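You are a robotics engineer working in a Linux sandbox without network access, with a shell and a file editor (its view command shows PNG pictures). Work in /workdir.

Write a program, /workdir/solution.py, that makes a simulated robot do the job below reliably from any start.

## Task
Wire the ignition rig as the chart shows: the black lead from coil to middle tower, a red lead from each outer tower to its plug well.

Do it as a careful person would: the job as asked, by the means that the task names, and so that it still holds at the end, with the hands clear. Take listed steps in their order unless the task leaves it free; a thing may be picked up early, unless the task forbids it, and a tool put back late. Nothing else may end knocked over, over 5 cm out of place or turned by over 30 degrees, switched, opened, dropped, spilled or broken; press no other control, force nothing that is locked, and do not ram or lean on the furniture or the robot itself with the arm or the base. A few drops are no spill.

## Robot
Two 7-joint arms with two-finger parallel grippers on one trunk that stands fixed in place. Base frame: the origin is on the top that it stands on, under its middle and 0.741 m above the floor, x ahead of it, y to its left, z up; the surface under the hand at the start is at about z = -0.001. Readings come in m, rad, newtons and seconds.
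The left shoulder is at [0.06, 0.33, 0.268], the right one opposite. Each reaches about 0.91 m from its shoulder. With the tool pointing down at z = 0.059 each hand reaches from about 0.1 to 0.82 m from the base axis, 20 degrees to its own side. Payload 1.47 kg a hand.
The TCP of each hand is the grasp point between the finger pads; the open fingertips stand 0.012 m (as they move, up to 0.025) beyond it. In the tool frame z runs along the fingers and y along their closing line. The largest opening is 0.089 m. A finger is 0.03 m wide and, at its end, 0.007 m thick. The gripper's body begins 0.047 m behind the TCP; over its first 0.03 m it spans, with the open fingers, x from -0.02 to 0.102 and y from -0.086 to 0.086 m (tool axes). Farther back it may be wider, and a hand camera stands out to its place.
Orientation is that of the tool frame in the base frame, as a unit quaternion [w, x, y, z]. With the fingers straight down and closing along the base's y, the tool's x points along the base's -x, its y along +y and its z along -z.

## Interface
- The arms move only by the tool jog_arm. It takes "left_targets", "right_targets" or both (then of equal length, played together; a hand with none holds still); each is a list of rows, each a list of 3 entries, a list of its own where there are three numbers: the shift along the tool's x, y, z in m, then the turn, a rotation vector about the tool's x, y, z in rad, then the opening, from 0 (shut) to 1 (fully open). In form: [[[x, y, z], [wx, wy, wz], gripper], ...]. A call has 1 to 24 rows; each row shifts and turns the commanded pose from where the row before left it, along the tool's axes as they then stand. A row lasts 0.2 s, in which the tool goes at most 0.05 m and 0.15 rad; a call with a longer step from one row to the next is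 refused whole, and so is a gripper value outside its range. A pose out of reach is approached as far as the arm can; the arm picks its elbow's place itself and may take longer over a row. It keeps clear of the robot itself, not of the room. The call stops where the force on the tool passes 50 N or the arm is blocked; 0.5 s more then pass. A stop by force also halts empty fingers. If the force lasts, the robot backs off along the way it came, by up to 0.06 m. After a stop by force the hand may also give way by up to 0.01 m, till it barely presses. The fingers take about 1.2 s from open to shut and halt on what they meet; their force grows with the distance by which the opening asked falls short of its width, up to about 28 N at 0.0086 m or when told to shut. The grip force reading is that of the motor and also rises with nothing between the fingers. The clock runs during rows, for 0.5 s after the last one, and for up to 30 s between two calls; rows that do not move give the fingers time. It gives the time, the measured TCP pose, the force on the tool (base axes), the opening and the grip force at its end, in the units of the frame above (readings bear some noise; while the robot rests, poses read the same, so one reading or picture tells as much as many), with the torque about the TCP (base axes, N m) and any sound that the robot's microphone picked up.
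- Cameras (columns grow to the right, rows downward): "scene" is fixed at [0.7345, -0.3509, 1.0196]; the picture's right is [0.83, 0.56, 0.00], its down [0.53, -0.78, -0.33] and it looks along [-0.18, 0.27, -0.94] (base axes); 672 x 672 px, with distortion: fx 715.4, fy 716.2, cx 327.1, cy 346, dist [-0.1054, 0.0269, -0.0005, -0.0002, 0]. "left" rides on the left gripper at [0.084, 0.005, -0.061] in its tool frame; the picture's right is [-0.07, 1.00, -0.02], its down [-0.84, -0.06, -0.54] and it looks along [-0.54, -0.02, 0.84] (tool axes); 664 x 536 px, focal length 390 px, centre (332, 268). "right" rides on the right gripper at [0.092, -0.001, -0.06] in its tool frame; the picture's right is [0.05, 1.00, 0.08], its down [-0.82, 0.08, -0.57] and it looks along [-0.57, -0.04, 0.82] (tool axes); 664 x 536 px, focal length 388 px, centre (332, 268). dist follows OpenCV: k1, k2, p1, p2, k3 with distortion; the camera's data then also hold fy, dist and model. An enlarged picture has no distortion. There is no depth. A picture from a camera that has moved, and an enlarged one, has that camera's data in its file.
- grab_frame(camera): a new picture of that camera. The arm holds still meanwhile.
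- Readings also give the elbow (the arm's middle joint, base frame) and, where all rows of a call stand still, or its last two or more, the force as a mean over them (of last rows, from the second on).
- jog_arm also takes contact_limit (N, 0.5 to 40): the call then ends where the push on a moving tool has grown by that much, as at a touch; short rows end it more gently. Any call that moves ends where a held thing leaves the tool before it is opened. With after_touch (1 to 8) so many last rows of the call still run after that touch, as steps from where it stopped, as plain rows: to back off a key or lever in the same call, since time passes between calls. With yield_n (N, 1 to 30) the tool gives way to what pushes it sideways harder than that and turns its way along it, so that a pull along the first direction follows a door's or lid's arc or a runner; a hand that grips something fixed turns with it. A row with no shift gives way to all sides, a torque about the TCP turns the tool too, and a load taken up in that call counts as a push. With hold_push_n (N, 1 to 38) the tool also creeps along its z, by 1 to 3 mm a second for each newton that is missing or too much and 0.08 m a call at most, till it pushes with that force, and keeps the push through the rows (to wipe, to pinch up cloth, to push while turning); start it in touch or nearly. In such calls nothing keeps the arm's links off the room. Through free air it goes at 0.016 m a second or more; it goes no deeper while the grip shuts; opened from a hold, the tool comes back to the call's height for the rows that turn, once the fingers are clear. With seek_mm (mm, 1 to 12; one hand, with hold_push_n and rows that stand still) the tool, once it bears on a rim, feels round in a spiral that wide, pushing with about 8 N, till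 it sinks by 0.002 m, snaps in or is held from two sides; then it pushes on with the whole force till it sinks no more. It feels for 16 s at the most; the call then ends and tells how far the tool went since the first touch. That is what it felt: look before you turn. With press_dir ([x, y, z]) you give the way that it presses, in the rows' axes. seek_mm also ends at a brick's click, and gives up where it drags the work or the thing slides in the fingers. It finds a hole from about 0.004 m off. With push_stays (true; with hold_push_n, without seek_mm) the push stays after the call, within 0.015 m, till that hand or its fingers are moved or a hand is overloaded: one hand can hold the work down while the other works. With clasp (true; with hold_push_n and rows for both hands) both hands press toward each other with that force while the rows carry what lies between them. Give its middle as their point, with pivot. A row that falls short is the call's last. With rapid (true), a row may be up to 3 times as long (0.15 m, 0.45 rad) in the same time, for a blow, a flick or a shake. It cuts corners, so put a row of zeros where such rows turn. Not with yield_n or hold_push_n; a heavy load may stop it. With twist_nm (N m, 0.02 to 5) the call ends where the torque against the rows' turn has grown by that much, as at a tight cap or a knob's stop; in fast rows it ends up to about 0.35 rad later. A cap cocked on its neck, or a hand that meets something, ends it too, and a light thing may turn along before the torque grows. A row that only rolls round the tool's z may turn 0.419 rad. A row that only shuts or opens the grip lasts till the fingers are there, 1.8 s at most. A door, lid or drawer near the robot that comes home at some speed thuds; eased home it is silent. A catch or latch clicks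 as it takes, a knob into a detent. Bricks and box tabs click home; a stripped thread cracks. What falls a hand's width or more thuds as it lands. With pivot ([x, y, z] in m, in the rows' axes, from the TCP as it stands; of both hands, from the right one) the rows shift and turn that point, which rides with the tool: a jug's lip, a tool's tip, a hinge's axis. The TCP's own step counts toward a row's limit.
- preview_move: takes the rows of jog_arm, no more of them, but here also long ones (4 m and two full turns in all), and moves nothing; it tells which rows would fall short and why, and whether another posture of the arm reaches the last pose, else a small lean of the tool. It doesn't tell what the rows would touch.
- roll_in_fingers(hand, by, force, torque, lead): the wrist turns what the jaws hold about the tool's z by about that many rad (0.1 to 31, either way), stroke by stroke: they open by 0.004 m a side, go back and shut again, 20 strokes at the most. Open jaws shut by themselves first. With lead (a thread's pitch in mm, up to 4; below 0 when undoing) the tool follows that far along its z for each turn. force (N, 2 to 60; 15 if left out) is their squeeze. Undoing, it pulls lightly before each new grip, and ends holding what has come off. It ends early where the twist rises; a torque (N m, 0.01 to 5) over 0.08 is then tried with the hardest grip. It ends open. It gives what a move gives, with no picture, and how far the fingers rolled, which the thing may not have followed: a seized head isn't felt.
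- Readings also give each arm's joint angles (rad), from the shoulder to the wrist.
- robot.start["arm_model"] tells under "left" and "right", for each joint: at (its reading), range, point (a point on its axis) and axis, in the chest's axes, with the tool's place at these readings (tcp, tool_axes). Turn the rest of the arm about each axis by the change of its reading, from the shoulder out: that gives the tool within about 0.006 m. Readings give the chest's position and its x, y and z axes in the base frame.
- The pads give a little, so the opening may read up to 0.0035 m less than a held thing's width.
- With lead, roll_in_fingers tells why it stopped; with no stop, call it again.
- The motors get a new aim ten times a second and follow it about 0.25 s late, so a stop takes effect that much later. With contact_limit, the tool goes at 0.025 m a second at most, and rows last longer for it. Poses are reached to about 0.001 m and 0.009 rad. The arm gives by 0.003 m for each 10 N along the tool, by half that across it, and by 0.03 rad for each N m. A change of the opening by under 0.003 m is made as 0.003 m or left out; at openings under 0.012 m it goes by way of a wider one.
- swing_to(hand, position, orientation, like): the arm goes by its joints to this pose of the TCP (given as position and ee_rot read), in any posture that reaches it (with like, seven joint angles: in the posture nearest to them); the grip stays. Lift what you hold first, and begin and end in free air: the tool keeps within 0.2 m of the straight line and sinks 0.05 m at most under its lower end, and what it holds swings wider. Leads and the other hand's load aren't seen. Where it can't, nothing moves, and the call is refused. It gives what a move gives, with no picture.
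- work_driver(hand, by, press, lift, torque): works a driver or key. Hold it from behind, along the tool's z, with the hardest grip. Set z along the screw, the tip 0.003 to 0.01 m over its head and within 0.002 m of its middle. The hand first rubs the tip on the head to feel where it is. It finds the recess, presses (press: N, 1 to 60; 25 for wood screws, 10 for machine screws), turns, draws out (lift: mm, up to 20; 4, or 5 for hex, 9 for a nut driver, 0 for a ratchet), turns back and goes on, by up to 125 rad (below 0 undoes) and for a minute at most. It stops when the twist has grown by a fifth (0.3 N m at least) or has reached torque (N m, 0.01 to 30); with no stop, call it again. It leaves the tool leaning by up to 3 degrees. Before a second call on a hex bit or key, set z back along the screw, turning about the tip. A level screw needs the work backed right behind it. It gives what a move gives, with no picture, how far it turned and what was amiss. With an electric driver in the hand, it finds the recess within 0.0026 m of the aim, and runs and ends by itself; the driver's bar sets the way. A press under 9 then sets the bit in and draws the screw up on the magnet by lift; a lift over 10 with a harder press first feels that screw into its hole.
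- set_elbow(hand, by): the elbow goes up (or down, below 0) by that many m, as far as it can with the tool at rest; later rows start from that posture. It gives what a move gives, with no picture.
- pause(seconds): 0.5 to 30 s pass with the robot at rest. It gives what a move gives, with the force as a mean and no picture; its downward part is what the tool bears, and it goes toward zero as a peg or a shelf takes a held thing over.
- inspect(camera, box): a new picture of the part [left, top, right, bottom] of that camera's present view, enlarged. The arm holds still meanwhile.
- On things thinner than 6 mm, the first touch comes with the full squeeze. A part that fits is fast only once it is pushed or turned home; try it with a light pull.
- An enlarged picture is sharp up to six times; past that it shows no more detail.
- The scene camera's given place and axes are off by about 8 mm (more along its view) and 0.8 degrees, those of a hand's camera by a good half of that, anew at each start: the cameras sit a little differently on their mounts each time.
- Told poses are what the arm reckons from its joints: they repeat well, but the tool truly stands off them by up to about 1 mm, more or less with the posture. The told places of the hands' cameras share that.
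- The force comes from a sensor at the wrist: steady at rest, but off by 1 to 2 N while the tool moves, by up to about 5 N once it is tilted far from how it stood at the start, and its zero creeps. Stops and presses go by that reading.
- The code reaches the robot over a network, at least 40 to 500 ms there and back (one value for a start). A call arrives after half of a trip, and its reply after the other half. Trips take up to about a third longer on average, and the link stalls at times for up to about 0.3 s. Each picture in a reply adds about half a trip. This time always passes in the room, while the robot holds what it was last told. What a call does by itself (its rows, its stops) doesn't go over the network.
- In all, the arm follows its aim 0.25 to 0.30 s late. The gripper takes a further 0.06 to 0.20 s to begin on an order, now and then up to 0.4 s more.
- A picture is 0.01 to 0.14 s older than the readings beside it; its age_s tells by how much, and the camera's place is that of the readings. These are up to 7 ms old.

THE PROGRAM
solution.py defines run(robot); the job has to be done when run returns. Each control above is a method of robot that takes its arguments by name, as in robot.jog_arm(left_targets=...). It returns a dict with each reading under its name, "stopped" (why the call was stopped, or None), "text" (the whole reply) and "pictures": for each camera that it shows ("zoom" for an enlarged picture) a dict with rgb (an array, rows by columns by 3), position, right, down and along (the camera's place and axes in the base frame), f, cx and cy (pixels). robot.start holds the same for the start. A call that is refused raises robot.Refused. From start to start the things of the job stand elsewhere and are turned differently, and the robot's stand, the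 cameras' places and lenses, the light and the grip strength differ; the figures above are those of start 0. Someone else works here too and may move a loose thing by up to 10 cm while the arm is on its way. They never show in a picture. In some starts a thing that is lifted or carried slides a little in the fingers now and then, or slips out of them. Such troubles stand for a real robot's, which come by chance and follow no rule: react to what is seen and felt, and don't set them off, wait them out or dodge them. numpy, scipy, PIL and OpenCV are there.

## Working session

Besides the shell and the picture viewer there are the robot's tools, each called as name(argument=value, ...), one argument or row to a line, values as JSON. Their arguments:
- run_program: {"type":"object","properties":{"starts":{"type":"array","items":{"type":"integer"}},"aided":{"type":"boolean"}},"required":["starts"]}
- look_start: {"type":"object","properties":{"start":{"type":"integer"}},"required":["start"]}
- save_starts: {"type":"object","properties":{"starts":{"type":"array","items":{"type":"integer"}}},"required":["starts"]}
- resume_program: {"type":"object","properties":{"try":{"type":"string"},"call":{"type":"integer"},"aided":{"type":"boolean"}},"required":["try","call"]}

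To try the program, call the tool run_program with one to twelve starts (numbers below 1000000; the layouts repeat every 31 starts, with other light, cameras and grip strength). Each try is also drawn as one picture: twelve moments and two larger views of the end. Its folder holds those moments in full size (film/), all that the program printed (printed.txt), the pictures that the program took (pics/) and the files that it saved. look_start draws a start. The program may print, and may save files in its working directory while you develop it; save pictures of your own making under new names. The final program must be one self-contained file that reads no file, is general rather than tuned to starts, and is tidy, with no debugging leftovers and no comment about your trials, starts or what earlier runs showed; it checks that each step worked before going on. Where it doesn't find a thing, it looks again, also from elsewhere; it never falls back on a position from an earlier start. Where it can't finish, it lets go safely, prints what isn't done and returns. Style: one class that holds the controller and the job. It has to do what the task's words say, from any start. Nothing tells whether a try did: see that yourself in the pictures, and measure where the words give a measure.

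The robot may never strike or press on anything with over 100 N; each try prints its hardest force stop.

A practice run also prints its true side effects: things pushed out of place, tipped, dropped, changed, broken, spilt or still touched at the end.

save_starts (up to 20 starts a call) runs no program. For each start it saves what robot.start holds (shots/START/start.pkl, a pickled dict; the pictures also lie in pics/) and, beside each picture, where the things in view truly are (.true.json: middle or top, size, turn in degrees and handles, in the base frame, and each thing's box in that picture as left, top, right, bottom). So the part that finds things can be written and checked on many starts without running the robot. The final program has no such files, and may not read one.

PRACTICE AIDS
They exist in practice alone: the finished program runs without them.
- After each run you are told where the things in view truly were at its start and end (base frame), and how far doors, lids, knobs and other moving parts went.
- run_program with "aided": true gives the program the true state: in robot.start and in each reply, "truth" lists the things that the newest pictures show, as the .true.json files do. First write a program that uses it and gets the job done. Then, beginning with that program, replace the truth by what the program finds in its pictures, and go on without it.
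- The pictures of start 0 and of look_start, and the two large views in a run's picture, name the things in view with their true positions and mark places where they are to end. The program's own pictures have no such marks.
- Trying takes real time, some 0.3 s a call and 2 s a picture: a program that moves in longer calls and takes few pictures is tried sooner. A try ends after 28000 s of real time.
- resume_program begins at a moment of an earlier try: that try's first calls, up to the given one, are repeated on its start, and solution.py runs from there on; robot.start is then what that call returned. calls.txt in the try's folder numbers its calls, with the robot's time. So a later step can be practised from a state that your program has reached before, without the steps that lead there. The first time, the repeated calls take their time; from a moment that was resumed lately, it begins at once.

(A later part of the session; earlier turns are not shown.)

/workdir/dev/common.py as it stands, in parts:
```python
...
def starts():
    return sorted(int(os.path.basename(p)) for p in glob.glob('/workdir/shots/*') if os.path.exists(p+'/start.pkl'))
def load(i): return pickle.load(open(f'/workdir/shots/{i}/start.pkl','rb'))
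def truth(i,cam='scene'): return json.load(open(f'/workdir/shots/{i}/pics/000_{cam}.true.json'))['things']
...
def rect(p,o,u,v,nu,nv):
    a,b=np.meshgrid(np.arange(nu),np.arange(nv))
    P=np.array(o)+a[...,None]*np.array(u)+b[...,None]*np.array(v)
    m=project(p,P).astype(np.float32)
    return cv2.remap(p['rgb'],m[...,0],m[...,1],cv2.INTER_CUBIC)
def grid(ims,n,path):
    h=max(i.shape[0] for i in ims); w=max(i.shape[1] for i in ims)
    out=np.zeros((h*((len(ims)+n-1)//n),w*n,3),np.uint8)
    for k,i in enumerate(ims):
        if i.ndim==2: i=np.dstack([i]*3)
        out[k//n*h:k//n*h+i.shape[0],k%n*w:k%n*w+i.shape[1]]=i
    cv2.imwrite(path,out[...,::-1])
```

View /workdir/view/m2.png

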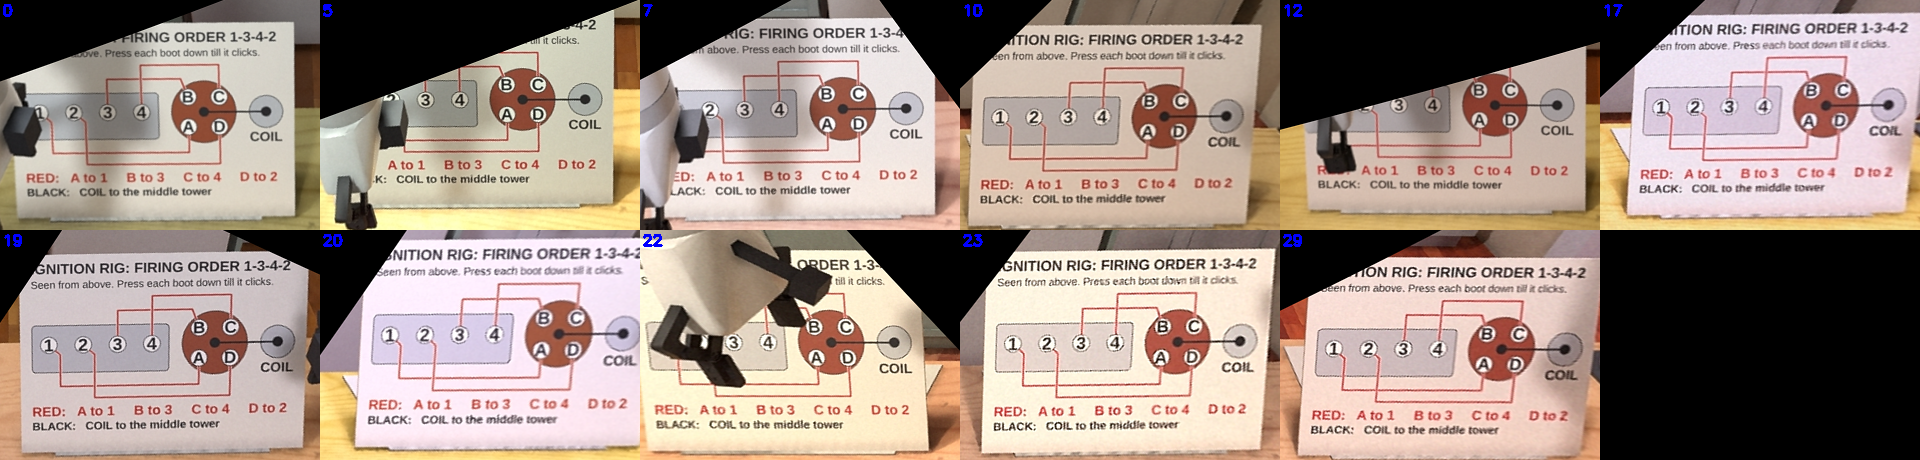

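```bash
cd /workdir/dev; python3 -c "
from common import *
ims=[];im2=[]
for i in starts():
    d=load(i); t=truth(i)
    p=d['pictures']['scene']
    al=t+truth(i,'left')+truth(i,'right')
    if i in (1,2,5):
        for x in t: print(i,x)
    if i in(5,12): print([x for x in al if x['name'].startswith('ign')])
    cl=[x for x in al if x['name']=='coil lead'][0]
    c=np.array(cl['corners']); dd=c[np.argmax(c[:,0])]-c[np.argmin(c[:,0])]
    u=dd/np.linalg.norm(dd); c=np.array(cl['centre'])
    if c[1]>0: u=-u
    n=np.array([-u[1],u[0],0]); v=-(n*0.6+np.array([0,0,.8]))
    cc=c+n*.47-u*.01+[0,0,.12]
    im=rect(p,c+n*-.03-u*.3+[0,0,.06],u*.0015,-n*.0015,400,130)
    cv2.putText(im,str(i),(2,15),0,.5,(0,0,255),2); im2.append(im)
    if any(x['name']=='ignition chart' for x in al): continue
    im=rect(p,cc-u*.24-v*.17,u*.0015,v*.0015,320,230)
    cv2.putText(im,str(i),(2,15),0,.5,(0,0,255),2)
    ims.append(im)
grid(ims,6,'../view/m2.png');grid(im2,4,'../view/m3.png')
"
```

```text
1 {'name': 'coil lead', 'centre': [0.531, -0.166, 0.005], 'corners': [[0.661, -0.155, 0.009], [0.401, -0.176, 0.009], [0.401, -0.176, 0.009], [0.661, -0.155, 0.009]], 'top_z': 0.009}
1 {'name': 'black lead boot', 'centre': [0.371, -0.178, 0.009], 'size': [0.017, 0.017, 0.056], 'yaw': 97.0, 'tilt': 90, 'foot_top_z': [0.001, 0.018]}
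1 {'name': 'black lead boot', 'centre': [0.69, -0.153, 0.009], 'size': [0.017, 0.017, 0.056], 'yaw': -89.0, 'tilt': 90, 'foot_top_z': [0.001, 0.018], 'box': [400, 443, 433, 464]}
1 {'name': 'red plug lead', 'centre': [0.444, -0.145, 0.005], 'corners': [[0.653, -0.128, 0.009], [0.235, -0.162, 0.009], [0.235, -0.162, 0.009], [0.653, -0.128, 0.009]], 'top_z': 0.009, 'box': [276, 370, 414, 442]}
1 {'name': 'red lead boot', 'centre': [0.205, -0.165, 0.009], 'size': [0.017, 0.017, 0.056], 'yaw': -92.0, 'tilt': 90, 'foot_top_z': [0.001, 0.018], 'box': [263, 363, 279, 373]}
1 {'name': 'red lead boot', 'centre': [0.683, -0.126, 0.009], 'size': [0.017, 0.017, 0.056], 'yaw': -97.0, 'tilt': 90, 'foot_top_z': [0.001, 0.018], 'box': [412, 438, 446, 458]}
1 {'name': 'red plug lead', 'centre': [0.611, -0.105, 0.005], 'corners': [[0.821, -0.088, 0.009], [0.402, -0.122, 0.009], [0.402, -0.122, 0.009], [0.821, -0.088, 0.009]], 'top_z': 0.009, 'box': [361, 404, 522, 484]}
1 {'name': 'red lead boot', 'centre': [0.372, -0.124, 0.009], 'size': [0.017, 0.017, 0.056], 'yaw': -105.0, 'tilt': 90, 'foot_top_z': [0.001, 0.018]}
1 {'name': 'red lead boot', 'centre': [0.851, -0.085, 0.009], 'size': [0.017, 0.017, 0.056], 'yaw': 112.0, 'tilt': 90, 'foot_top_z': [0.001, 0.018], 'box': [519, 476, 565, 503]}
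1 {'name': 'red plug lead', 'centre': [0.44, -0.092, 0.005], 'corners': [[0.649, -0.075, 0.009], [0.23, -0.108, 0.009], [0.23, -0.108, 0.009], [0.649, -0.075, 0.009]], 'top_z': 0.009, 'box': [299, 366, 442, 434]}
1 {'name': 'red lead boot', 'centre': [0.2, -0.111, 0.009], 'size': [0.017, 0.017, 0.056], 'yaw': -92.0, 'tilt': 90, 'foot_top_z': [0.001, 0.018], 'box': [286, 359, 303, 369]}
1 {'name': 'red lead boot', 'centre': [0.679, -0.072, 0.009], 'size': [0.017, 0.017, 0.056], 'yaw': -97.0, 'tilt': 90, 'foot_top_z': [0.001, 0.018], 'box': [440, 429, 473, 448]}
1 {'name': 'red plug lead', 'centre': [0.607, -0.051, 0.005], 'corners': [[0.816, -0.034, 0.009], [0.398, -0.068, 0.009], [0.398, -0.068, 0.009], [0.816, -0.034, 0.009]], 'top_z': 0.009, 'box': [359, 384, 550, 472]}
1 {'name': 'red lead boot', 'centre': [0.368, -0.07, 0.009], 'size': [0.017, 0.017, 0.056], 'yaw': -105.0, 'tilt': 90, 'foot_top_z': [0.001, 0.018], 'box': [341, 377, 361, 389]}
1 {'name': 'red lead boot', 'centre': [0.846, -0.032, 0.009], 'size': [0.017, 0.017, 0.056], 'yaw': 112.0, 'tilt': 90, 'foot_top_z': [0.001, 0.018], 'box': [547, 464, 591, 489]}
1 {'name': 'ignition rig', 'centre': [0.539, -0.261, 0.057], 'size': [0.48, 0.124, 0.112], 'yaw': 5.0, 'tilt': 0, 'foot_top_z': [0.001, 0.113], 'box': [198, 360, 439, 517]}
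2 {'name': 'coil lead', 'centre': [0.524, 0.115, 0.012], 'corners': [[0.654, 0.104, 0.016], [0.654, 0.104, 0.016], [0.394, 0.125, 0.016], [0.394, 0.125, 0.016]], 'top_z': 0.016, 'box': [286, 326, 385, 419]}
2 {'name': 'black lead boot', 'centre': [0.683, 0.102, 0.016], 'size': [0.017, 0.017, 0.056], 'yaw': -92.0, 'tilt': 90, 'foot_top_z': [0.008, 0.025], 'box': [257, 415, 288, 443]}
2 {'name': 'black lead boot', 'centre': [0.364, 0.128, 0.016], 'size': [0.017, 0.017, 0.056], 'yaw': 82.0, 'tilt': 90, 'foot_top_z': [0.008, 0.025], 'box': [381, 308, 404, 331]}
2 {'name': 'red plug lead', 'centre': [0.606, 0.081, 0.012], 'corners': [[0.397, 0.098, 0.016], [0.816, 0.064, 0.016], [0.816, 0.064, 0.016], [0.397, 0.098, 0.016]], 'top_z': 0.016, 'box': [193, 322, 370, 480]}
2 {'name': 'red lead boot', 'centre': [0.846, 0.061, 0.016], 'size': [0.017, 0.017, 0.056], 'yaw': 79.0, 'tilt': 90, 'foot_top_z': [0.008, 0.025], 'box': [162, 476, 197, 508]}
2 {'name': 'red lead boot', 'centre': [0.367, 0.101, 0.016], 'size': [0.017, 0.017, 0.056], 'yaw': 74.0, 'tilt': 90, 'foot_top_z': [0.008, 0.025], 'box': [366, 304, 390, 326]}
2 {'name': 'red plug lead', 'centre': [0.435, 0.068, 0.012], 'corners': [[0.225, 0.085, 0.016], [0.644, 0.051, 0.016], [0.644, 0.051, 0.016], [0.225, 0.085, 0.016]], 'top_z': 0.016, 'box': [259, 268, 412, 401]}
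2 {'name': 'red lead boot', 'centre': [0.674, 0.048, 0.016], 'size': [0.017, 0.017, 0.056], 'yaw': 66.0, 'tilt': 90, 'foot_top_z': [0.008, 0.025], 'box': [232, 398, 263, 425]}
2 {'name': 'red lead boot', 'centre': [0.196, 0.088, 0.016], 'size': [0.017, 0.017, 0.056], 'yaw': -78.0, 'tilt': 90, 'foot_top_z': [0.008, 0.025], 'box': [408, 253, 429, 272]}
2 {'name': 'red plug lead', 'centre': [0.602, 0.027, 0.012], 'corners': [[0.393, 0.044, 0.016], [0.811, 0.01, 0.016], [0.811, 0.01, 0.016], [0.393, 0.044, 0.016]], 'top_z': 0.016, 'box': [166, 310, 344, 462]}
2 {'name': 'red lead boot', 'centre': [0.841, 0.007, 0.016], 'size': [0.017, 0.017, 0.056], 'yaw': 79.0, 'tilt': 90, 'foot_top_z': [0.008, 0.025], 'box': [134, 458, 169, 489]}
2 {'name': 'red lead boot', 'centre': [0.363, 0.047, 0.016], 'size': [0.017, 0.017, 0.056], 'yaw': 74.0, 'tilt': 90, 'foot_top_z': [0.008, 0.025], 'box': [340, 293, 364, 314]}
2 {'name': 'red plug lead', 'centre': [0.43, 0.014, 0.012], 'corners': [[0.221, 0.031, 0.016], [0.64, -0.003, 0.016], [0.64, -0.003, 0.016], [0.221, 0.031, 0.016]], 'top_z': 0.016, 'box': [233, 258, 387, 386]}
2 {'name': 'red lead boot', 'centre': [0.67, -0.006, 0.016], 'size': [0.017, 0.017, 0.056], 'yaw': 66.0, 'tilt': 90, 'foot_top_z': [0.008, 0.025], 'box': [205, 383, 235, 409]}
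2 {'name': 'red lead boot', 'centre': [0.191, 0.034, 0.016], 'size': [0.017, 0.017, 0.056], 'yaw': -78.0, 'tilt': 90, 'foot_top_z': [0.008, 0.025], 'box': [384, 243, 404, 261]}
2 {'name': 'ignition rig', 'centre': [0.532, 0.21, 0.064], 'size': [0.48, 0.124, 0.112], 'yaw': 175.0, 'tilt': 0, 'foot_top_z': [0.008, 0.12], 'box': [255, 279, 499, 519]}
5 {'name': 'coil lead', 'centre': [0.533, -0.246, 0.009], 'corners': [[0.662, -0.255, 0.012], [0.403, -0.236, 0.012], [0.403, -0.236, 0.012], [0.662, -0.255, 0.012]], 'top_z': 0.012, 'box': [234, 295, 392, 374]}
5 {'name': 'black lead boot', 'centre': [0.373, -0.234, 0.012], 'size': [0.017, 0.017, 0.056], 'yaw': 88.0, 'tilt': 90, 'foot_top_z': [0.004, 0.021], 'box': [225, 286, 237, 299]}
5 {'name': 'black lead boot', 'centre': [0.692, -0.257, 0.012], 'size': [0.017, 0.017, 0.056], 'yaw': -97.0, 'tilt': 90, 'foot_top_z': [0.004, 0.021], 'box': [390, 370, 429, 392]}
5 {'name': 'red plug lead', 'centre': [0.45, -0.213, 0.008], 'corners': [[0.659, -0.227, 0.012], [0.24, -0.198, 0.012], [0.24, -0.198, 0.012], [0.659, -0.227, 0.012]], 'top_z': 0.012, 'box': [219, 267, 397, 356]}
5 {'name': 'red lead boot', 'centre': [0.689, -0.229, 0.012], 'size': [0.017, 0.017, 0.056], 'yaw': -105.0, 'tilt': 90, 'foot_top_z': [0.004, 0.021], 'box': [394, 351, 434, 374]}
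5 {'name': 'red plug lead', 'centre': [0.621, -0.198, 0.008], 'corners': [[0.831, -0.212, 0.012], [0.412, -0.183, 0.012], [0.412, -0.183, 0.012], [0.831, -0.212, 0.012]], 'top_z': 0.012, 'box': [254, 265, 511, 391]}
5 {'name': 'red lead boot', 'centre': [0.382, -0.181, 0.012], 'size': [0.017, 0.017, 0.056], 'yaw': -113.0, 'tilt': 90, 'foot_top_z': [0.004, 0.021], 'box': [219, 248, 257, 270]}
5 {'name': 'red lead boot', 'centre': [0.861, -0.214, 0.012], 'size': [0.017, 0.017, 0.056], 'yaw': 103.0, 'tilt': 90, 'foot_top_z': [0.004, 0.021], 'box': [510, 386, 550, 409]}
5 {'name': 'red plug lead', 'centre': [0.454, -0.159, 0.008], 'corners': [[0.663, -0.174, 0.012], [0.244, -0.144, 0.012], [0.244, -0.144, 0.012], [0.663, -0.174, 0.012]], 'top_z': 0.012, 'box': [170, 205, 413, 324]}
5 {'name': 'red lead boot', 'centre': [0.693, -0.176, 0.012], 'size': [0.017, 0.017, 0.056], 'yaw': -105.0, 'tilt': 90, 'foot_top_z': [0.004, 0.021], 'box': [411, 319, 449, 341]}
5 {'name': 'red plug lead', 'centre': [0.625, -0.144, 0.008], 'corners': [[0.835, -0.158, 0.012], [0.416, -0.129, 0.012], [0.416, -0.129, 0.012], [0.835, -0.158, 0.012]], 'top_z': 0.012, 'box': [271, 235, 526, 358]}
5 {'name': 'red lead boot', 'centre': [0.386, -0.127, 0.012], 'size': [0.017, 0.017, 0.056], 'yaw': -113.0, 'tilt': 90, 'foot_top_z': [0.004, 0.021], 'box': [236, 219, 273, 240]}
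5 {'name': 'red lead boot', 'centre': [0.865, -0.161, 0.012], 'size': [0.017, 0.017, 0.056], 'yaw': 103.0, 'tilt': 90, 'foot_top_z': [0.004, 0.021], 'box': [524, 353, 564, 376]}
5 {'name': 'ignition rig', 'centre': [0.526, -0.341, 0.06], 'size': [0.48, 0.124, 0.112], 'yaw': -4.0, 'tilt': 0, 'foot_top_z': [0.004, 0.116], 'box': [118, 311, 451, 506]}
5 {'name': 'ignition board', 'centre': [0.531, -0.269, 0.0], 'size': [0.8, 0.304, 0.008], 'yaw': -4.0, 'tilt': 0, 'foot_top_z': [-0.004, 0.004], 'box': [38, 158, 595, 570]}
5 {'name': 'ignition chart', 'centre': [0.558, 0.213, 0.128], 'size': [0.42, 0.2, 0.265], 'yaw': -4.0, 'tilt': 0, 'foot_top_z': [-0.004, 0.261], 'box': [294, -5, 635, 190]}
[{'name': 'ignition rig', 'centre': [0.526, -0.341, 0.06], 'size': [0.48, 0.124, 0.112], 'yaw': -4.0, 'tilt': 0, 'foot_top_z': [0.004, 0.116], 'box': [118, 311, 451, 506]}, {'name': 'ignition board', 'centre': [0.531, -0.269, 0.0], 'size': [0.8, 0.304, 0.008], 'yaw': -4.0, 'tilt': 0, 'foot_top_z': [-0.004, 0.004], 'box': [38, 158, 595, 570]}, {'name': 'ignition chart', 'centre': [0.558, 0.213, 0.128], 'size': [0.42, 0.2, 0.265], 'yaw': -4.0, 'tilt': 0, 'foot_top_z': [-0.004, 0.261], 'box': [294, -5, 635, 190]}, {'name': 'ignition rig', 'centre': [0.526, -0.341, 0.06], 'size': [0.48, 0.124, 0.112], 'yaw': -4.0, 'tilt': 0, 'foot_top_z': [0.004, 0.116], 'box': [0, 175, 92, 466]}, {'name': 'ignition board', 'centre': [0.531, -0.269, 0.0], 'size': [0.8, 0.304, 0.008], 'yaw': -4.0, 'tilt': 0, 'foot_top_z': [-0.004, 0.004], 'box': [0, 0, 236, 484]}, {'name': 'ignition chart', 'centre': [0.558, 0.213, 0.128], 'size': [0.42, 0.2, 0.265], 'yaw': -4.0, 'tilt': 0, 'foot_top_z': [-0.004, 0.261], 'box': [408, 0, 664, 536]}, {'name': 'ignition rig', 'centre': [0.526, -0.341, 0.06], 'size': [0.48, 0.124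, 0.112], 'yaw': -4.0, 'tilt': 0, 'foot_top_z': [0.004, 0.116], 'box': [259, 0, 443, 443]}, {'name': 'ignition board', 'centre': [0.531, -0.269, 0.0], 'size': [0.8, 0.304, 0.008], 'yaw': -4.0, 'tilt': 0, 'foot_top_z': [-0.004, 0.004], 'box': [237, 0, 664, 459]}, {'name': 'ignition chart', 'centre': [0.558, 0.213, 0.128], 'size': [0.42, 0.2, 0.265], 'yaw': -4.0, 'tilt': 0, 'foot_top_z': [-0.004, 0.261]}]
[{'name': 'ignition rig', 'centre': [0.526, -0.352, 0.063], 'size': [0.48, 0.124, 0.112], 'yaw': -8.0, 'tilt': 0, 'foot_top_z': [0.007, 0.119], 'box': [121, 316, 473, 504]}, {'name': 'ignition chart', 'centre': [0.555, 0.213, 0.131], 'size': [0.42, 0.2, 0.265], 'yaw': -6.0, 'tilt': 0, 'foot_top_z': [-0.001, 0.264], 'box': [264, -41, 587, 162]}, {'name': 'ignition board', 'centre': [0.536, -0.281, 0.003], 'size': [0.8, 0.304, 0.008], 'yaw': -8.0, 'tilt': 0, 'foot_top_z': [-0.001, 0.007], 'box': [23, 185, 614, 564]}, {'name': 'ignition rig', 'centre': [0.526, -0.352, 0.063], 'size': [0.48, 0.124, 0.112], 'yaw': -8.0, 'tilt': 0, 'foot_top_z': [0.007, 0.119], 'box': [0, 199, 75, 413]}, {'name': 'ignition chart', 'centre': [0.555, 0.213, 0.131], 'size': [0.42, 0.2, 0.265], 'yaw': -6.0, 'tilt': 0, 'foot_top_z': [-0.001, 0.264], 'box': [363, 0, 664, 495]}, {'name': 'ignition board', 'centre': [0.536, -0.281, 0.003], 'size': [0.8, 0.304, 0.008], 'yaw': -8.0, 'tilt': 0, 'foot_top_z': [-0.001, 0.007], 'box': [0, 0, 204, 441]}, {'name': 'ignition rig', 'centre': [0.526, -0.352, 0.063], 'size': [0.48, 0.124, 0.112], 'yaw': -8.0, 'tilt': 0, 'foot_top_z': [0.007, 0.119], 'box': [214, 0, 383, 325]}, {'name': 'ignition chart', 'centre': [0.555, 0.213, 0.131], 'size': [0.42, 0.2, 0.265], 'yaw': -6.0, 'tilt': 0, 'foot_top_z': [-0.001, 0.264], 'box': [629, 234, 664, 308]}, {'name': 'ignition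 board', 'centre': [0.536, -0.281, 0.003], 'size': [0.8, 0.304, 0.008], 'yaw': -8.0, 'tilt': 0, 'foot_top_z': [-0.001, 0.007], 'box': [201, 0, 577, 382]}]
```

View /workdir/view/m2.png

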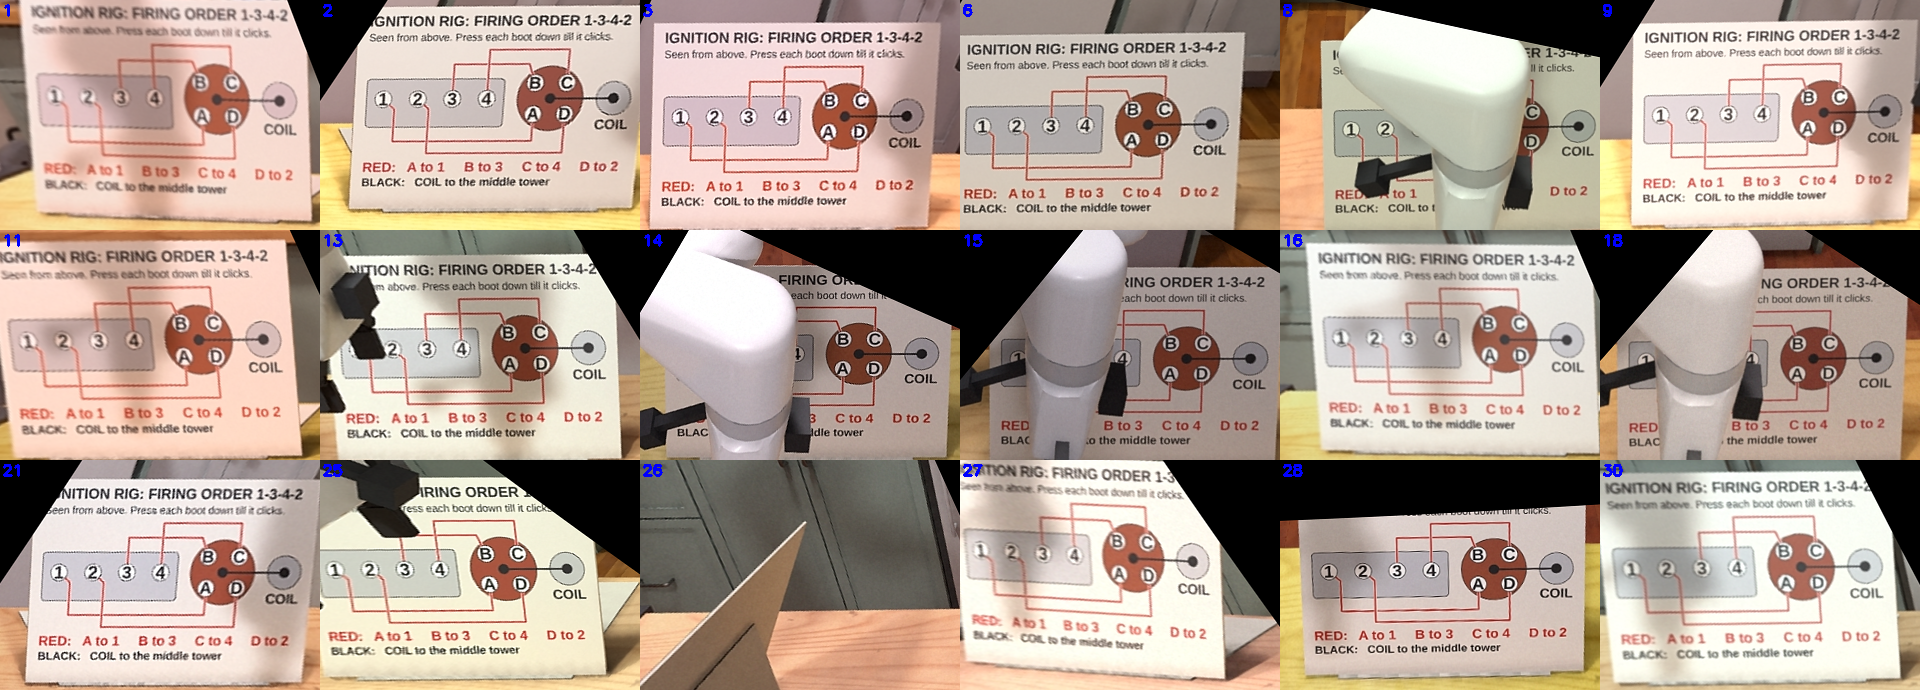

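View /workdir/view/m3.png

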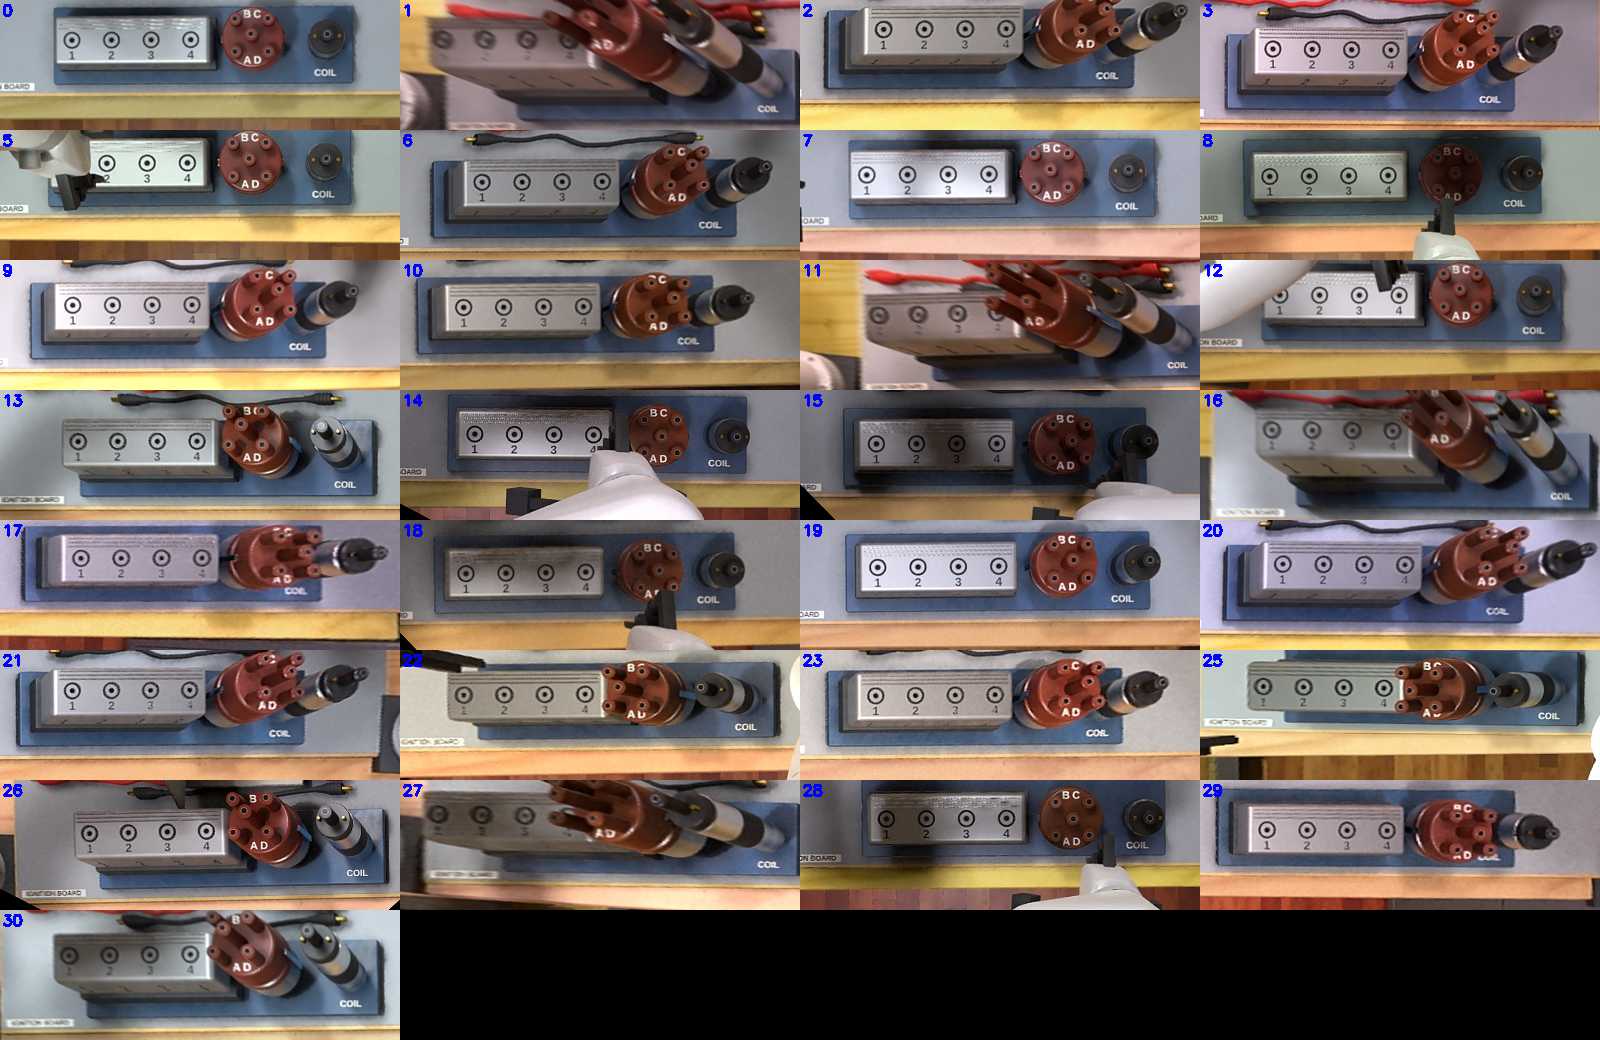

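look_start(
  start=26,
)

```text
t: 0.0
left_position: [0.3855, 0.0698, 0.2836]
left_ee_rot: [0.0, 0.0, 1.0, 0.0]
left_contact_force: [0.0, 0.0, 0.0]
left_moment: [0.0, 0.0, 0.0]
left_grip_width: 0.0888
left_grasp_force: 0.0
left_joint angles: [0.656, -0.206, 0.016, 2.1, 0.003, 1.248, -2.47]
left_elbow: [0.053, 0.335, 0.566]
right_position: [0.4549, -0.3276, 0.2739]
right_ee_rot: [0.001, 0.0, 1.0, 0.0]
right_contact_force: [0.0, 0.0, 0.0]
right_moment: [0.0, 0.0, 0.0]
right_grip_width: 0.0888
right_grasp_force: 0.1
right_joint angles: [1.431, -0.798, -1.065, 2.145, -0.681, 1.482, -2.539]
right_elbow: [0.078, -0.5259, 0.4909]
chest position: [-0.0001, -0.0, 0.2681]
chest axes: [[1.0, -0.0002, 0.0], [0.0002, 1.0, 0.0], [0.0, 0.0, 1.0]]
pictures: runs/003_start26/pics/000_scene.png, runs/003_start26/pics/000_right.png, runs/003_start26/pics/000_left.png
```

View /workdir/shots/26/pics/000_scene.png

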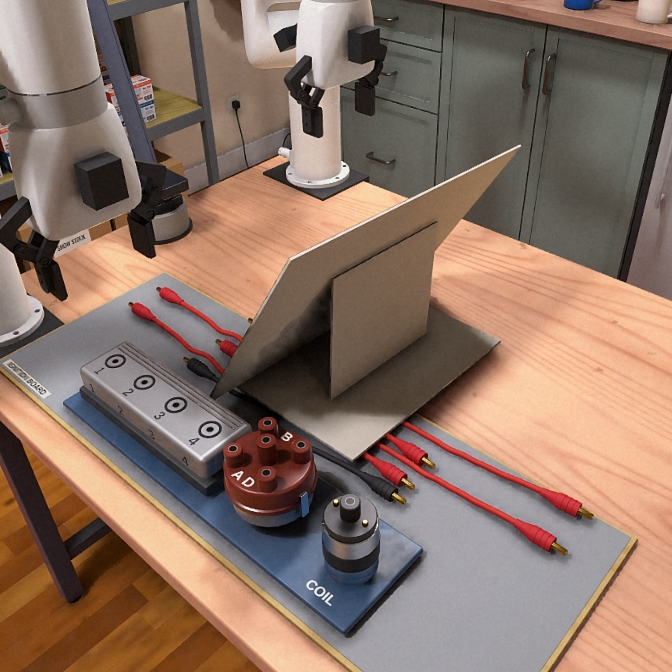

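View /workdir/runs/003_start26/pics/000_right.png

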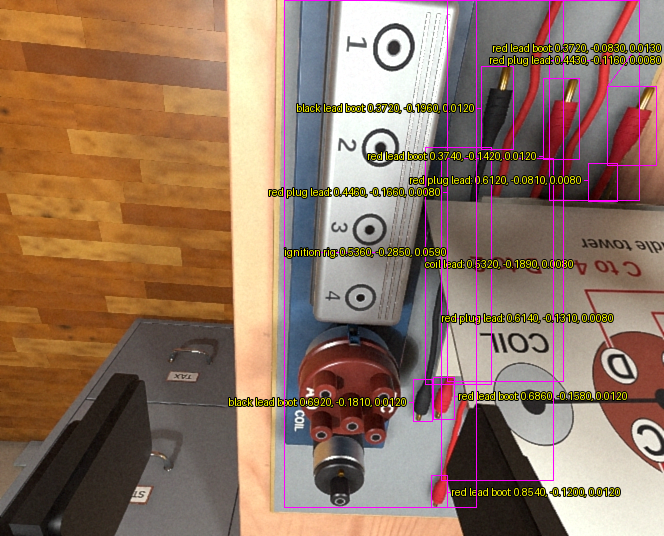

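```bash
cd /workdir/dev; ls -R ../runs | head -30; python3 -c "
from common import *
for i in starts():
    al=truth(i)+truth(i,'left')+truth(i,'right')
    r=[x for x in al if x['name']=='ignition rig']
    if not r: continue
    r=r[0]; y=np.radians(r['yaw']); u=np.array([np.cos(y),np.sin(y),0]); n=np.array([-u[1],u[0],0])
    c=np.array(r['centre']); c[2]=r['foot_top_z'][0]
    bs=sorted(set((round((np.array(x['centre'])-c)@n*1000),round((np.array(x['centre'])-c)@u*1000),round((x['centre'][2]-c[2])*1000),round((x['yaw']-r['yaw'])%180-90)) for x in al if 'boot' in x['name']))
    print(i,r['centre'],r['yaw'],bs if i in (1,2,3,26,12,9) else '')
d=load(3)['pictures']['scene']['rgb']
a=cv2.resize(d[60:300,380:560],None,fx=3.5,fy=3.5,interpolation=cv2.INTER_CUBIC)
d=load(1)['pictures']['scene']['rgb']
b=cv2.resize(d[60:300,130:310],None,fx=3.5,fy=3.5,interpolation=cv2.INTER_CUBIC)
d=load(22)['pictures']['scene']['rgb']
grid([a,b,d],3,'../view/m1.png')
"
```

```text
../runs:
003_start26

../runs/003_start26:
pics

../runs/003_start26/pics:
000_left.json
000_left.png
000_right.json
000_right.png
000_scene.json
000_scene.png
1 [0.539, -0.261, 0.057] 5.0 [(94, 160, 8, -4), (97, -160, 8, 2), (122, 155, 8, -12), (125, -324, 8, -7), (148, 326, 8, 17), (151, -154, 8, -20), (176, 156, 8, -12), (179, -325, 8, -7), (201, 326, 8, 17), (205, -154, 8, -20)]
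2 [0.532, 0.21, 0.064] 175.0 [(94, -160, 8, 3), (96, 160, 8, -3), (121, -326, 8, -6), (123, 155, 8, -11), (149, -156, 8, -19), (151, 324, 8, 17), (175, -326, 8, -6), (177, 154, 8, -11), (203, -156, 8, -19), (205, 324, 8, 17)]
3 [0.539, 0.285, 0.062] 177.0 [(96, -160, 8, 2), (96, 160, 8, -3), (122, -325, 8, -6), (122, 155, 8, -11), (149, -155, 8, -19), (150, 325, 8, 17), (176, -326, 8, -6), (176, 155, 8, -11), (203, -155, 8, -19), (204, 325, 8, 17)]
5 [0.526, -0.341, 0.06] -4.0 
6 [0.523, 0.229, 0.061] 176.0 
8 [0.514, -0.211, 0.059] 6.0 
9 [0.559, 0.313, 0.057] 179.0 [(96, 160, 9, -4), (97, -160, 9, 2), (123, 156, 9, -12), (124, -324, 9, -7), (149, 325, 9, 17), (151, -155, 9, -20), (177, 156, 9, -12), (178, -324, 9, -7), (203, 326, 9, 17), (205, -155, 9, -20)]
11 [0.538, -0.212, 0.057] 6.0 
12 [0.526, -0.352, 0.063] -8.0 [(96, 160, 9, -3), (97, -160, 9, 2), (123, 155, 9, -11), (150, -155, 9, -19), (150, 325, 9, 17), (177, 155, 9, -11), (204, -155, 9, -19), (204, 325, 9, 17)]
13 [0.557, -0.313, 0.056] -1.0 
14 [0.561, -0.273, 0.06] 2.0 
15 [0.574, -0.225, 0.062] 7.0 
16 [0.545, -0.282, 0.061] 2.0 
18 [0.556, -0.217, 0.062] 6.0 
21 [0.524, 0.307, 0.055] -177.0 
25 [0.571, 0.282, 0.063] 177.0 
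26 [0.536, -0.285, 0.059] 3.0 [(96, 161, 9, -4), (97, -159, 9, 3), (119, 156, 9, 3), (126, -324, 9, -18), (148, 326, 9, 20), (151, -154, 9, -9), (159, 156, 9, -9), (178, -324, 9, 0), (205, 326, 9, 3), (210, -153, 10, -32)]
27 [0.543, -0.253, 0.057] 6.0 
28 [0.554, -0.238, 0.057] 4.0 
30 [0.549, -0.267, 0.057] 0.0 
```

View /workdir/view/m1.png

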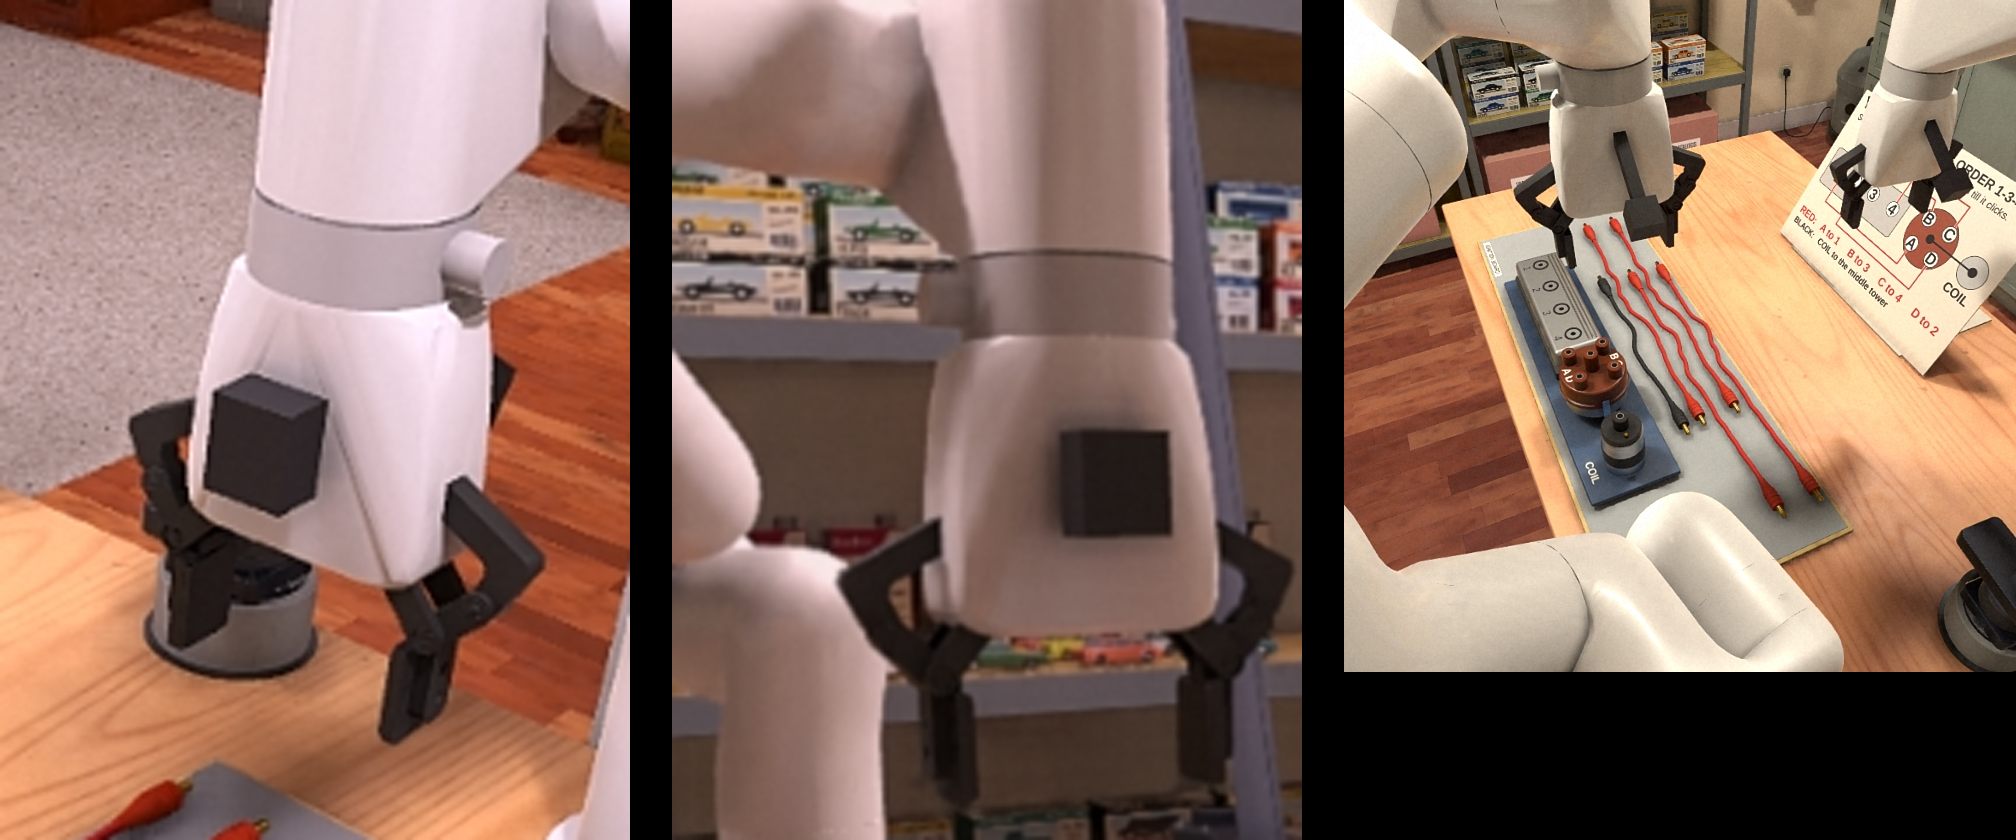

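```bash
cd /workdir; cat > dev/base.py <<'EOF'
import numpy as np, cv2, time, pickle
from scipy.spatial.transform import Rotation as Rot
UP=np.array([0,0,1.])
def unit(v): v=np.asarray(v,float); return v/np.linalg.norm(v)
class B:
    def __init__(s,robot):
        s.r=robot; s.now=robot.start; s.truth=robot.start.get('truth',[])
        s.grip={h:(1.0 if s.now[h+'_grip_width']>.08 else (0 if s.now[h+'_grasp_force']>10 else s.now[h+'_grip_width']/.089)) for h in('left','right')}
        s.t0=time.time()
    def take(s,o):
        s.now={**s.now,**o}
        if o.get('truth'): s.truth=o['truth']
        return o
    def pose(s,h):
        q=s.now[h+'_ee_rot']; return np.array(s.now[h+'_position']),Rot.from_quat([*q[1:],q[0]]).as_matrix()
    def jog(s,h,rows,**k):
        return s.take(s.r.jog_arm(**{h+'_targets':rows},**k))
    def rows(s,h,p,R,step=.045,turn=.14,start=None):
        p0,R0=start or s.pose(h)
        if R is None: R=R0
        w=Rot.from_matrix(R0.T@R).as_rotvec(); d=np.array(p)-p0
        n=int(max(1,np.ceil(np.linalg.norm(d)/step),np.ceil(np.linalg.norm(w)/turn)))
        return [[((R0@Rot.from_rotvec(w*i/n).as_matrix()).T@d/n).tolist(),(w/n).tolist(),s.grip[h]] for i in range(n)]
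    def move(s,h,p,R=None,step=.045,turn=.14,**k):
        rows=s.rows(h,p,R,step,turn)
        for i in range(0,len(rows),24):
            o=s.jog(h,rows[i:i+24],**k)
            if o['stopped']: break
        p1,R1=s.pose(h)
        print('move',h,np.round(p,4),'err',np.round((p1-p)*1000,1),None if R is None else np.round(Rot.from_matrix(R1.T@R).as_rotvec(),3),'F',o[h+'_contact_force'],'q',o[h+'_joint angles'],o['stopped'],'t',o['t'],'real',round(time.time()-s.t0))
        return o
    def setgrip(s,h,g):
        s.grip[h]=g; o=s.jog(h,[[[0,0,0],[0,0,0],g]])
        print('grip',g,o[h+'_grip_width'],o[h+'_grasp_force'],o[h+'_contact_force'],o['stopped']); return o
    def frame(s,c): return s.take(s.r.grab_frame(camera=c))['pictures'][c]
    def zoom(s,c,box): return s.take(s.r.inspect(camera=c,box=[int(b) for b in box]))['pictures']['zoom']
    def things(s,n): return [x for x in s.truth if n in x['name']]
def tool(p,th):
    """pick orientation for pin direction p, leaning th from vertical"""
    z=p*np.sin(th)-UP*np.cos(th); x=p*np.cos(th)+UP*np.sin(th)
    return np.column_stack([x,np.cross(z,x),z])
def project(p,P):
    P=np.asarray(P,float); d=P-p['position']
    x=d@np.array(p['right']); y=d@np.array(p['down']); z=d@np.array(p['along'])
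    x=x/z;y=y/z
    if p.get('dist') is not None:
        k1,k2,p1,p2,k3=p['dist']; r=x*x+y*y; g=1+k1*r+k2*r*r+k3*r**3
        x,y=x*g+2*p1*x*y+p2*(r+2*x*x), y*g+p1*(r+2*y*y)+2*p2*x*y
    return np.stack([p['cx']+p['f']*x,p['cy']+p.get('fy',p['f'])*y],-1)
EOF
cat dev/base.py > solution.py; cat >> solution.py <<'EOF'
def run(robot):
    b=B(robot); h='right'
    print([m for m in dir(robot) if not m.startswith('_')])
    rig=b.things('ignition rig')[0]
    y=np.radians(rig['yaw']); u=np.array([np.cos(y),np.sin(y),0]); n=np.cross(UP,u)
    c=np.array(rig['centre']); c[2]=rig['foot_top_z'][0]
    W=lambda a,b_,z: c+u*a+n*b_+UP*z
    o=b.move('left',[.3,.3,.35])
    print(o['text'],o.keys(),o['pictures'].keys())
    R=tool(-u,np.radians(30))
    for a in (-.12,.05,.2):
        b.move(h,W(a+.04,0,.19),R); p=b.frame(h)
    b.zoom(h,[232,168,432,368])
    b.move(h,W(.2,.12,.06),R); p=b.frame(h)
    q=project(p,W(.16,.11,.008)); z=b.zoom(h,[q[0]-110,q[1]-110,q[0]+110,q[1]+110]); print({k:v for k,v in z.items() if k!='rgb'},z['rgb'].shape)
    print(b.truth)
    o=robot.preview_move(right_targets=[[[0,0,-.1],[0,0,0],1],[[0,0,0],[0,0,2.],1],[[0,0,0],[0,0,-4.],1]]); print(o)
    b.move(h,W(.2,.12,.25),R)
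    b.move(h,W(.0,.2,.25),tool(-u,0))
    b.move(h,W(.05,.2,.2),tool(n,0)); b.frame(h)
    b.move(h,W(.05,.14,.13),tool(n,np.radians(-40))); b.frame(h)
EOF
```

```text
(no output)
```

run_program(
  starts=[1],
  aided=true,
)

```text
start 1: the program crashed; ended at 9 s after 11 calls; force stops 0; side effects: none; picture: runs/004_start1/film.png
truly, at the start (base frame, m): coil lead middle [0.531, -0.166, 0.005]; black lead boot middle [0.371, -0.178, 0.009], turned 97.0 degrees; black lead boot middle [0.69, -0.153, 0.009], turned -89.0 degrees; red plug lead middle [0.444, -0.145, 0.005]; red lead boot middle [0.205, -0.165, 0.009], turned -92.0 degrees; red lead boot middle [0.683, -0.126, 0.009], turned -97.0 degrees; red plug lead middle [0.611, -0.105, 0.005]; red lead boot middle [0.372, -0.124, 0.009], turned -105.0 degrees; red lead boot middle [0.851, -0.085, 0.009], turned 112.0 degrees; red plug lead middle [0.44, -0.092, 0.005]; red lead boot middle [0.2, -0.111, 0.009], turned -92.0 degrees; red lead boot middle [0.679, -0.072, 0.009], turned -97.0 degrees; red plug lead middle [0.607, -0.051, 0.005]; red lead boot middle [0.368, -0.07, 0.009], turned -105.0 degrees; red lead boot middle [0.846, -0.032, 0.009], turned 112.0 degrees; ignition rig middle [0.539, -0.261, 0.057], turned 5.0 degrees
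truly, at the end (base frame, m): coil lead middle [0.531, -0.166, 0.005]; black lead boot middle [0.371, -0.178, 0.009], turned 97.0 degrees; black lead boot middle [0.69, -0.153, 0.009], turned -89.0 degrees; red plug lead middle [0.444, -0.145, 0.005]; red lead boot middle [0.205, -0.165, 0.009], turned -92.0 degrees; red lead boot middle [0.683, -0.126, 0.009], turned -97.0 degrees; red plug lead middle [0.611, -0.105, 0.005]; red lead boot middle [0.372, -0.124, 0.009], turned -105.0 degrees; red lead boot middle [0.851, -0.085, 0.009], turned 112.0 degrees; red plug lead middle [0.44, -0.092, 0.005]; red lead boot middle [0.2, -0.111, 0.009], turned -92.0 degrees; red lead boot middle [0.679, -0.072, 0.009], turned -97.0 degrees; red plug lead middle [0.607, -0.051, 0.005]; red lead boot middle [0.368, -0.07, 0.009], turned -105.0 degrees; red lead boot middle [0.846, -0.032, 0.009], turned 112.0 degrees; ignition rig middle [0.539, -0.261, 0.057], turned 5.0 degrees
0.01, 0.0, 0.0]
right_grip_width: 0.0888
right_grasp_force: 0.0
right_joint angles: [1.812, -0.635, -1.51, 1.887, -0.653, 1.353, -2.662]
right_elbow: [0.152, -0.484, 0.5061]
left joints allow a turn about the tool's z of: [1.92, -6.283]
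chest position: [0.0001, -0.0, 0.268]
chest axes: [[1.0, 0.0001, 0.0], [-0.0001, 1.0, 0.0], [0.0, 0.0, 1.0]] dict_keys(['stopped', 'text', 't', 'left_position', 'left_ee_rot', 'left_contact_force', 'left_moment', 'left_grip_width', 'left_grasp_force', 'left_joint angles', 'left_elbow', 'right_position', 'right_ee_rot', 'right_contact_force', 'right_moment', 'right_grip_width', 'right_grasp_force', 'right_joint angles', 'right_elbow', "left joints allow a turn about the tool's z of", 'chest position', 'chest axes', 'truth', 'pictures']) dict_keys([])
move right [ 0.4593 -0.268   0.191 ] err [-0.7 -0.4 -0.1] [-0.    -0.001  0.004] F [0.9, -0.5, 1.0] q [2.199, -0.733, -1.756, 1.791, -0.485, 1.738, -2.609] None t 3.9 real 4
move right [ 0.6287 -0.2532  0.191 ] err [-7.  -1.7  0.2] [ 0.002  0.001 -0.004] F [1.1, -0.8, 0.5] q [3.079, -1.187, -2.182, 0.421, -0.749, 2.204, -2.894] None t 5.8 real 7
move right [ 0.7781 -0.2401  0.191 ] err [-1.569e+02 -1.430e+01  1.000e-01] [-0.001  0.001 -0.003] F [1.0, -0.2, 0.9] q [3.081, -1.185, -2.182, 0.424, -0.749, 2.204, -2.894] None t 7.0 real 9
move right [ 0.7278 -0.124   0.061 ] err [-104.2 -126.8  126.3] [ 0.001  0.012 -0.004] F [1.0, -0.5, 0.9] q [3.042, -1.169, -2.154, 0.503, -0.745, 2.164, -2.862] None t 8.7 real 11
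Traceback (most recent call last):
  File "solution.py", line 64, in run
    q=project(p,W(.16,.11,.008)); z=b.zoom(h,[q[0]-110,q[1]-110,q[0]+110,q[1]+110]); print({k:v for k,v in z.items() if k!='rgb'},z['rgb'].shape)
                                    ~~~~~~^^^^^^^^^^^^^^^^^^^^^^^^^^^^^^^^^^^^^^^^^
  File "solution.py", line 36, in zoom
    def zoom(s,c,box): return s.take(s.r.inspect(camera=c,box=[int(b) for b in box]))['pictures']['zoom']
                                     ~~~~~~~~~~~^^^^^^^^^^^^^^^^^^^^^^^^^^^^^^^^^^^^
Refused: 549 is not a number from 0 to 536
```

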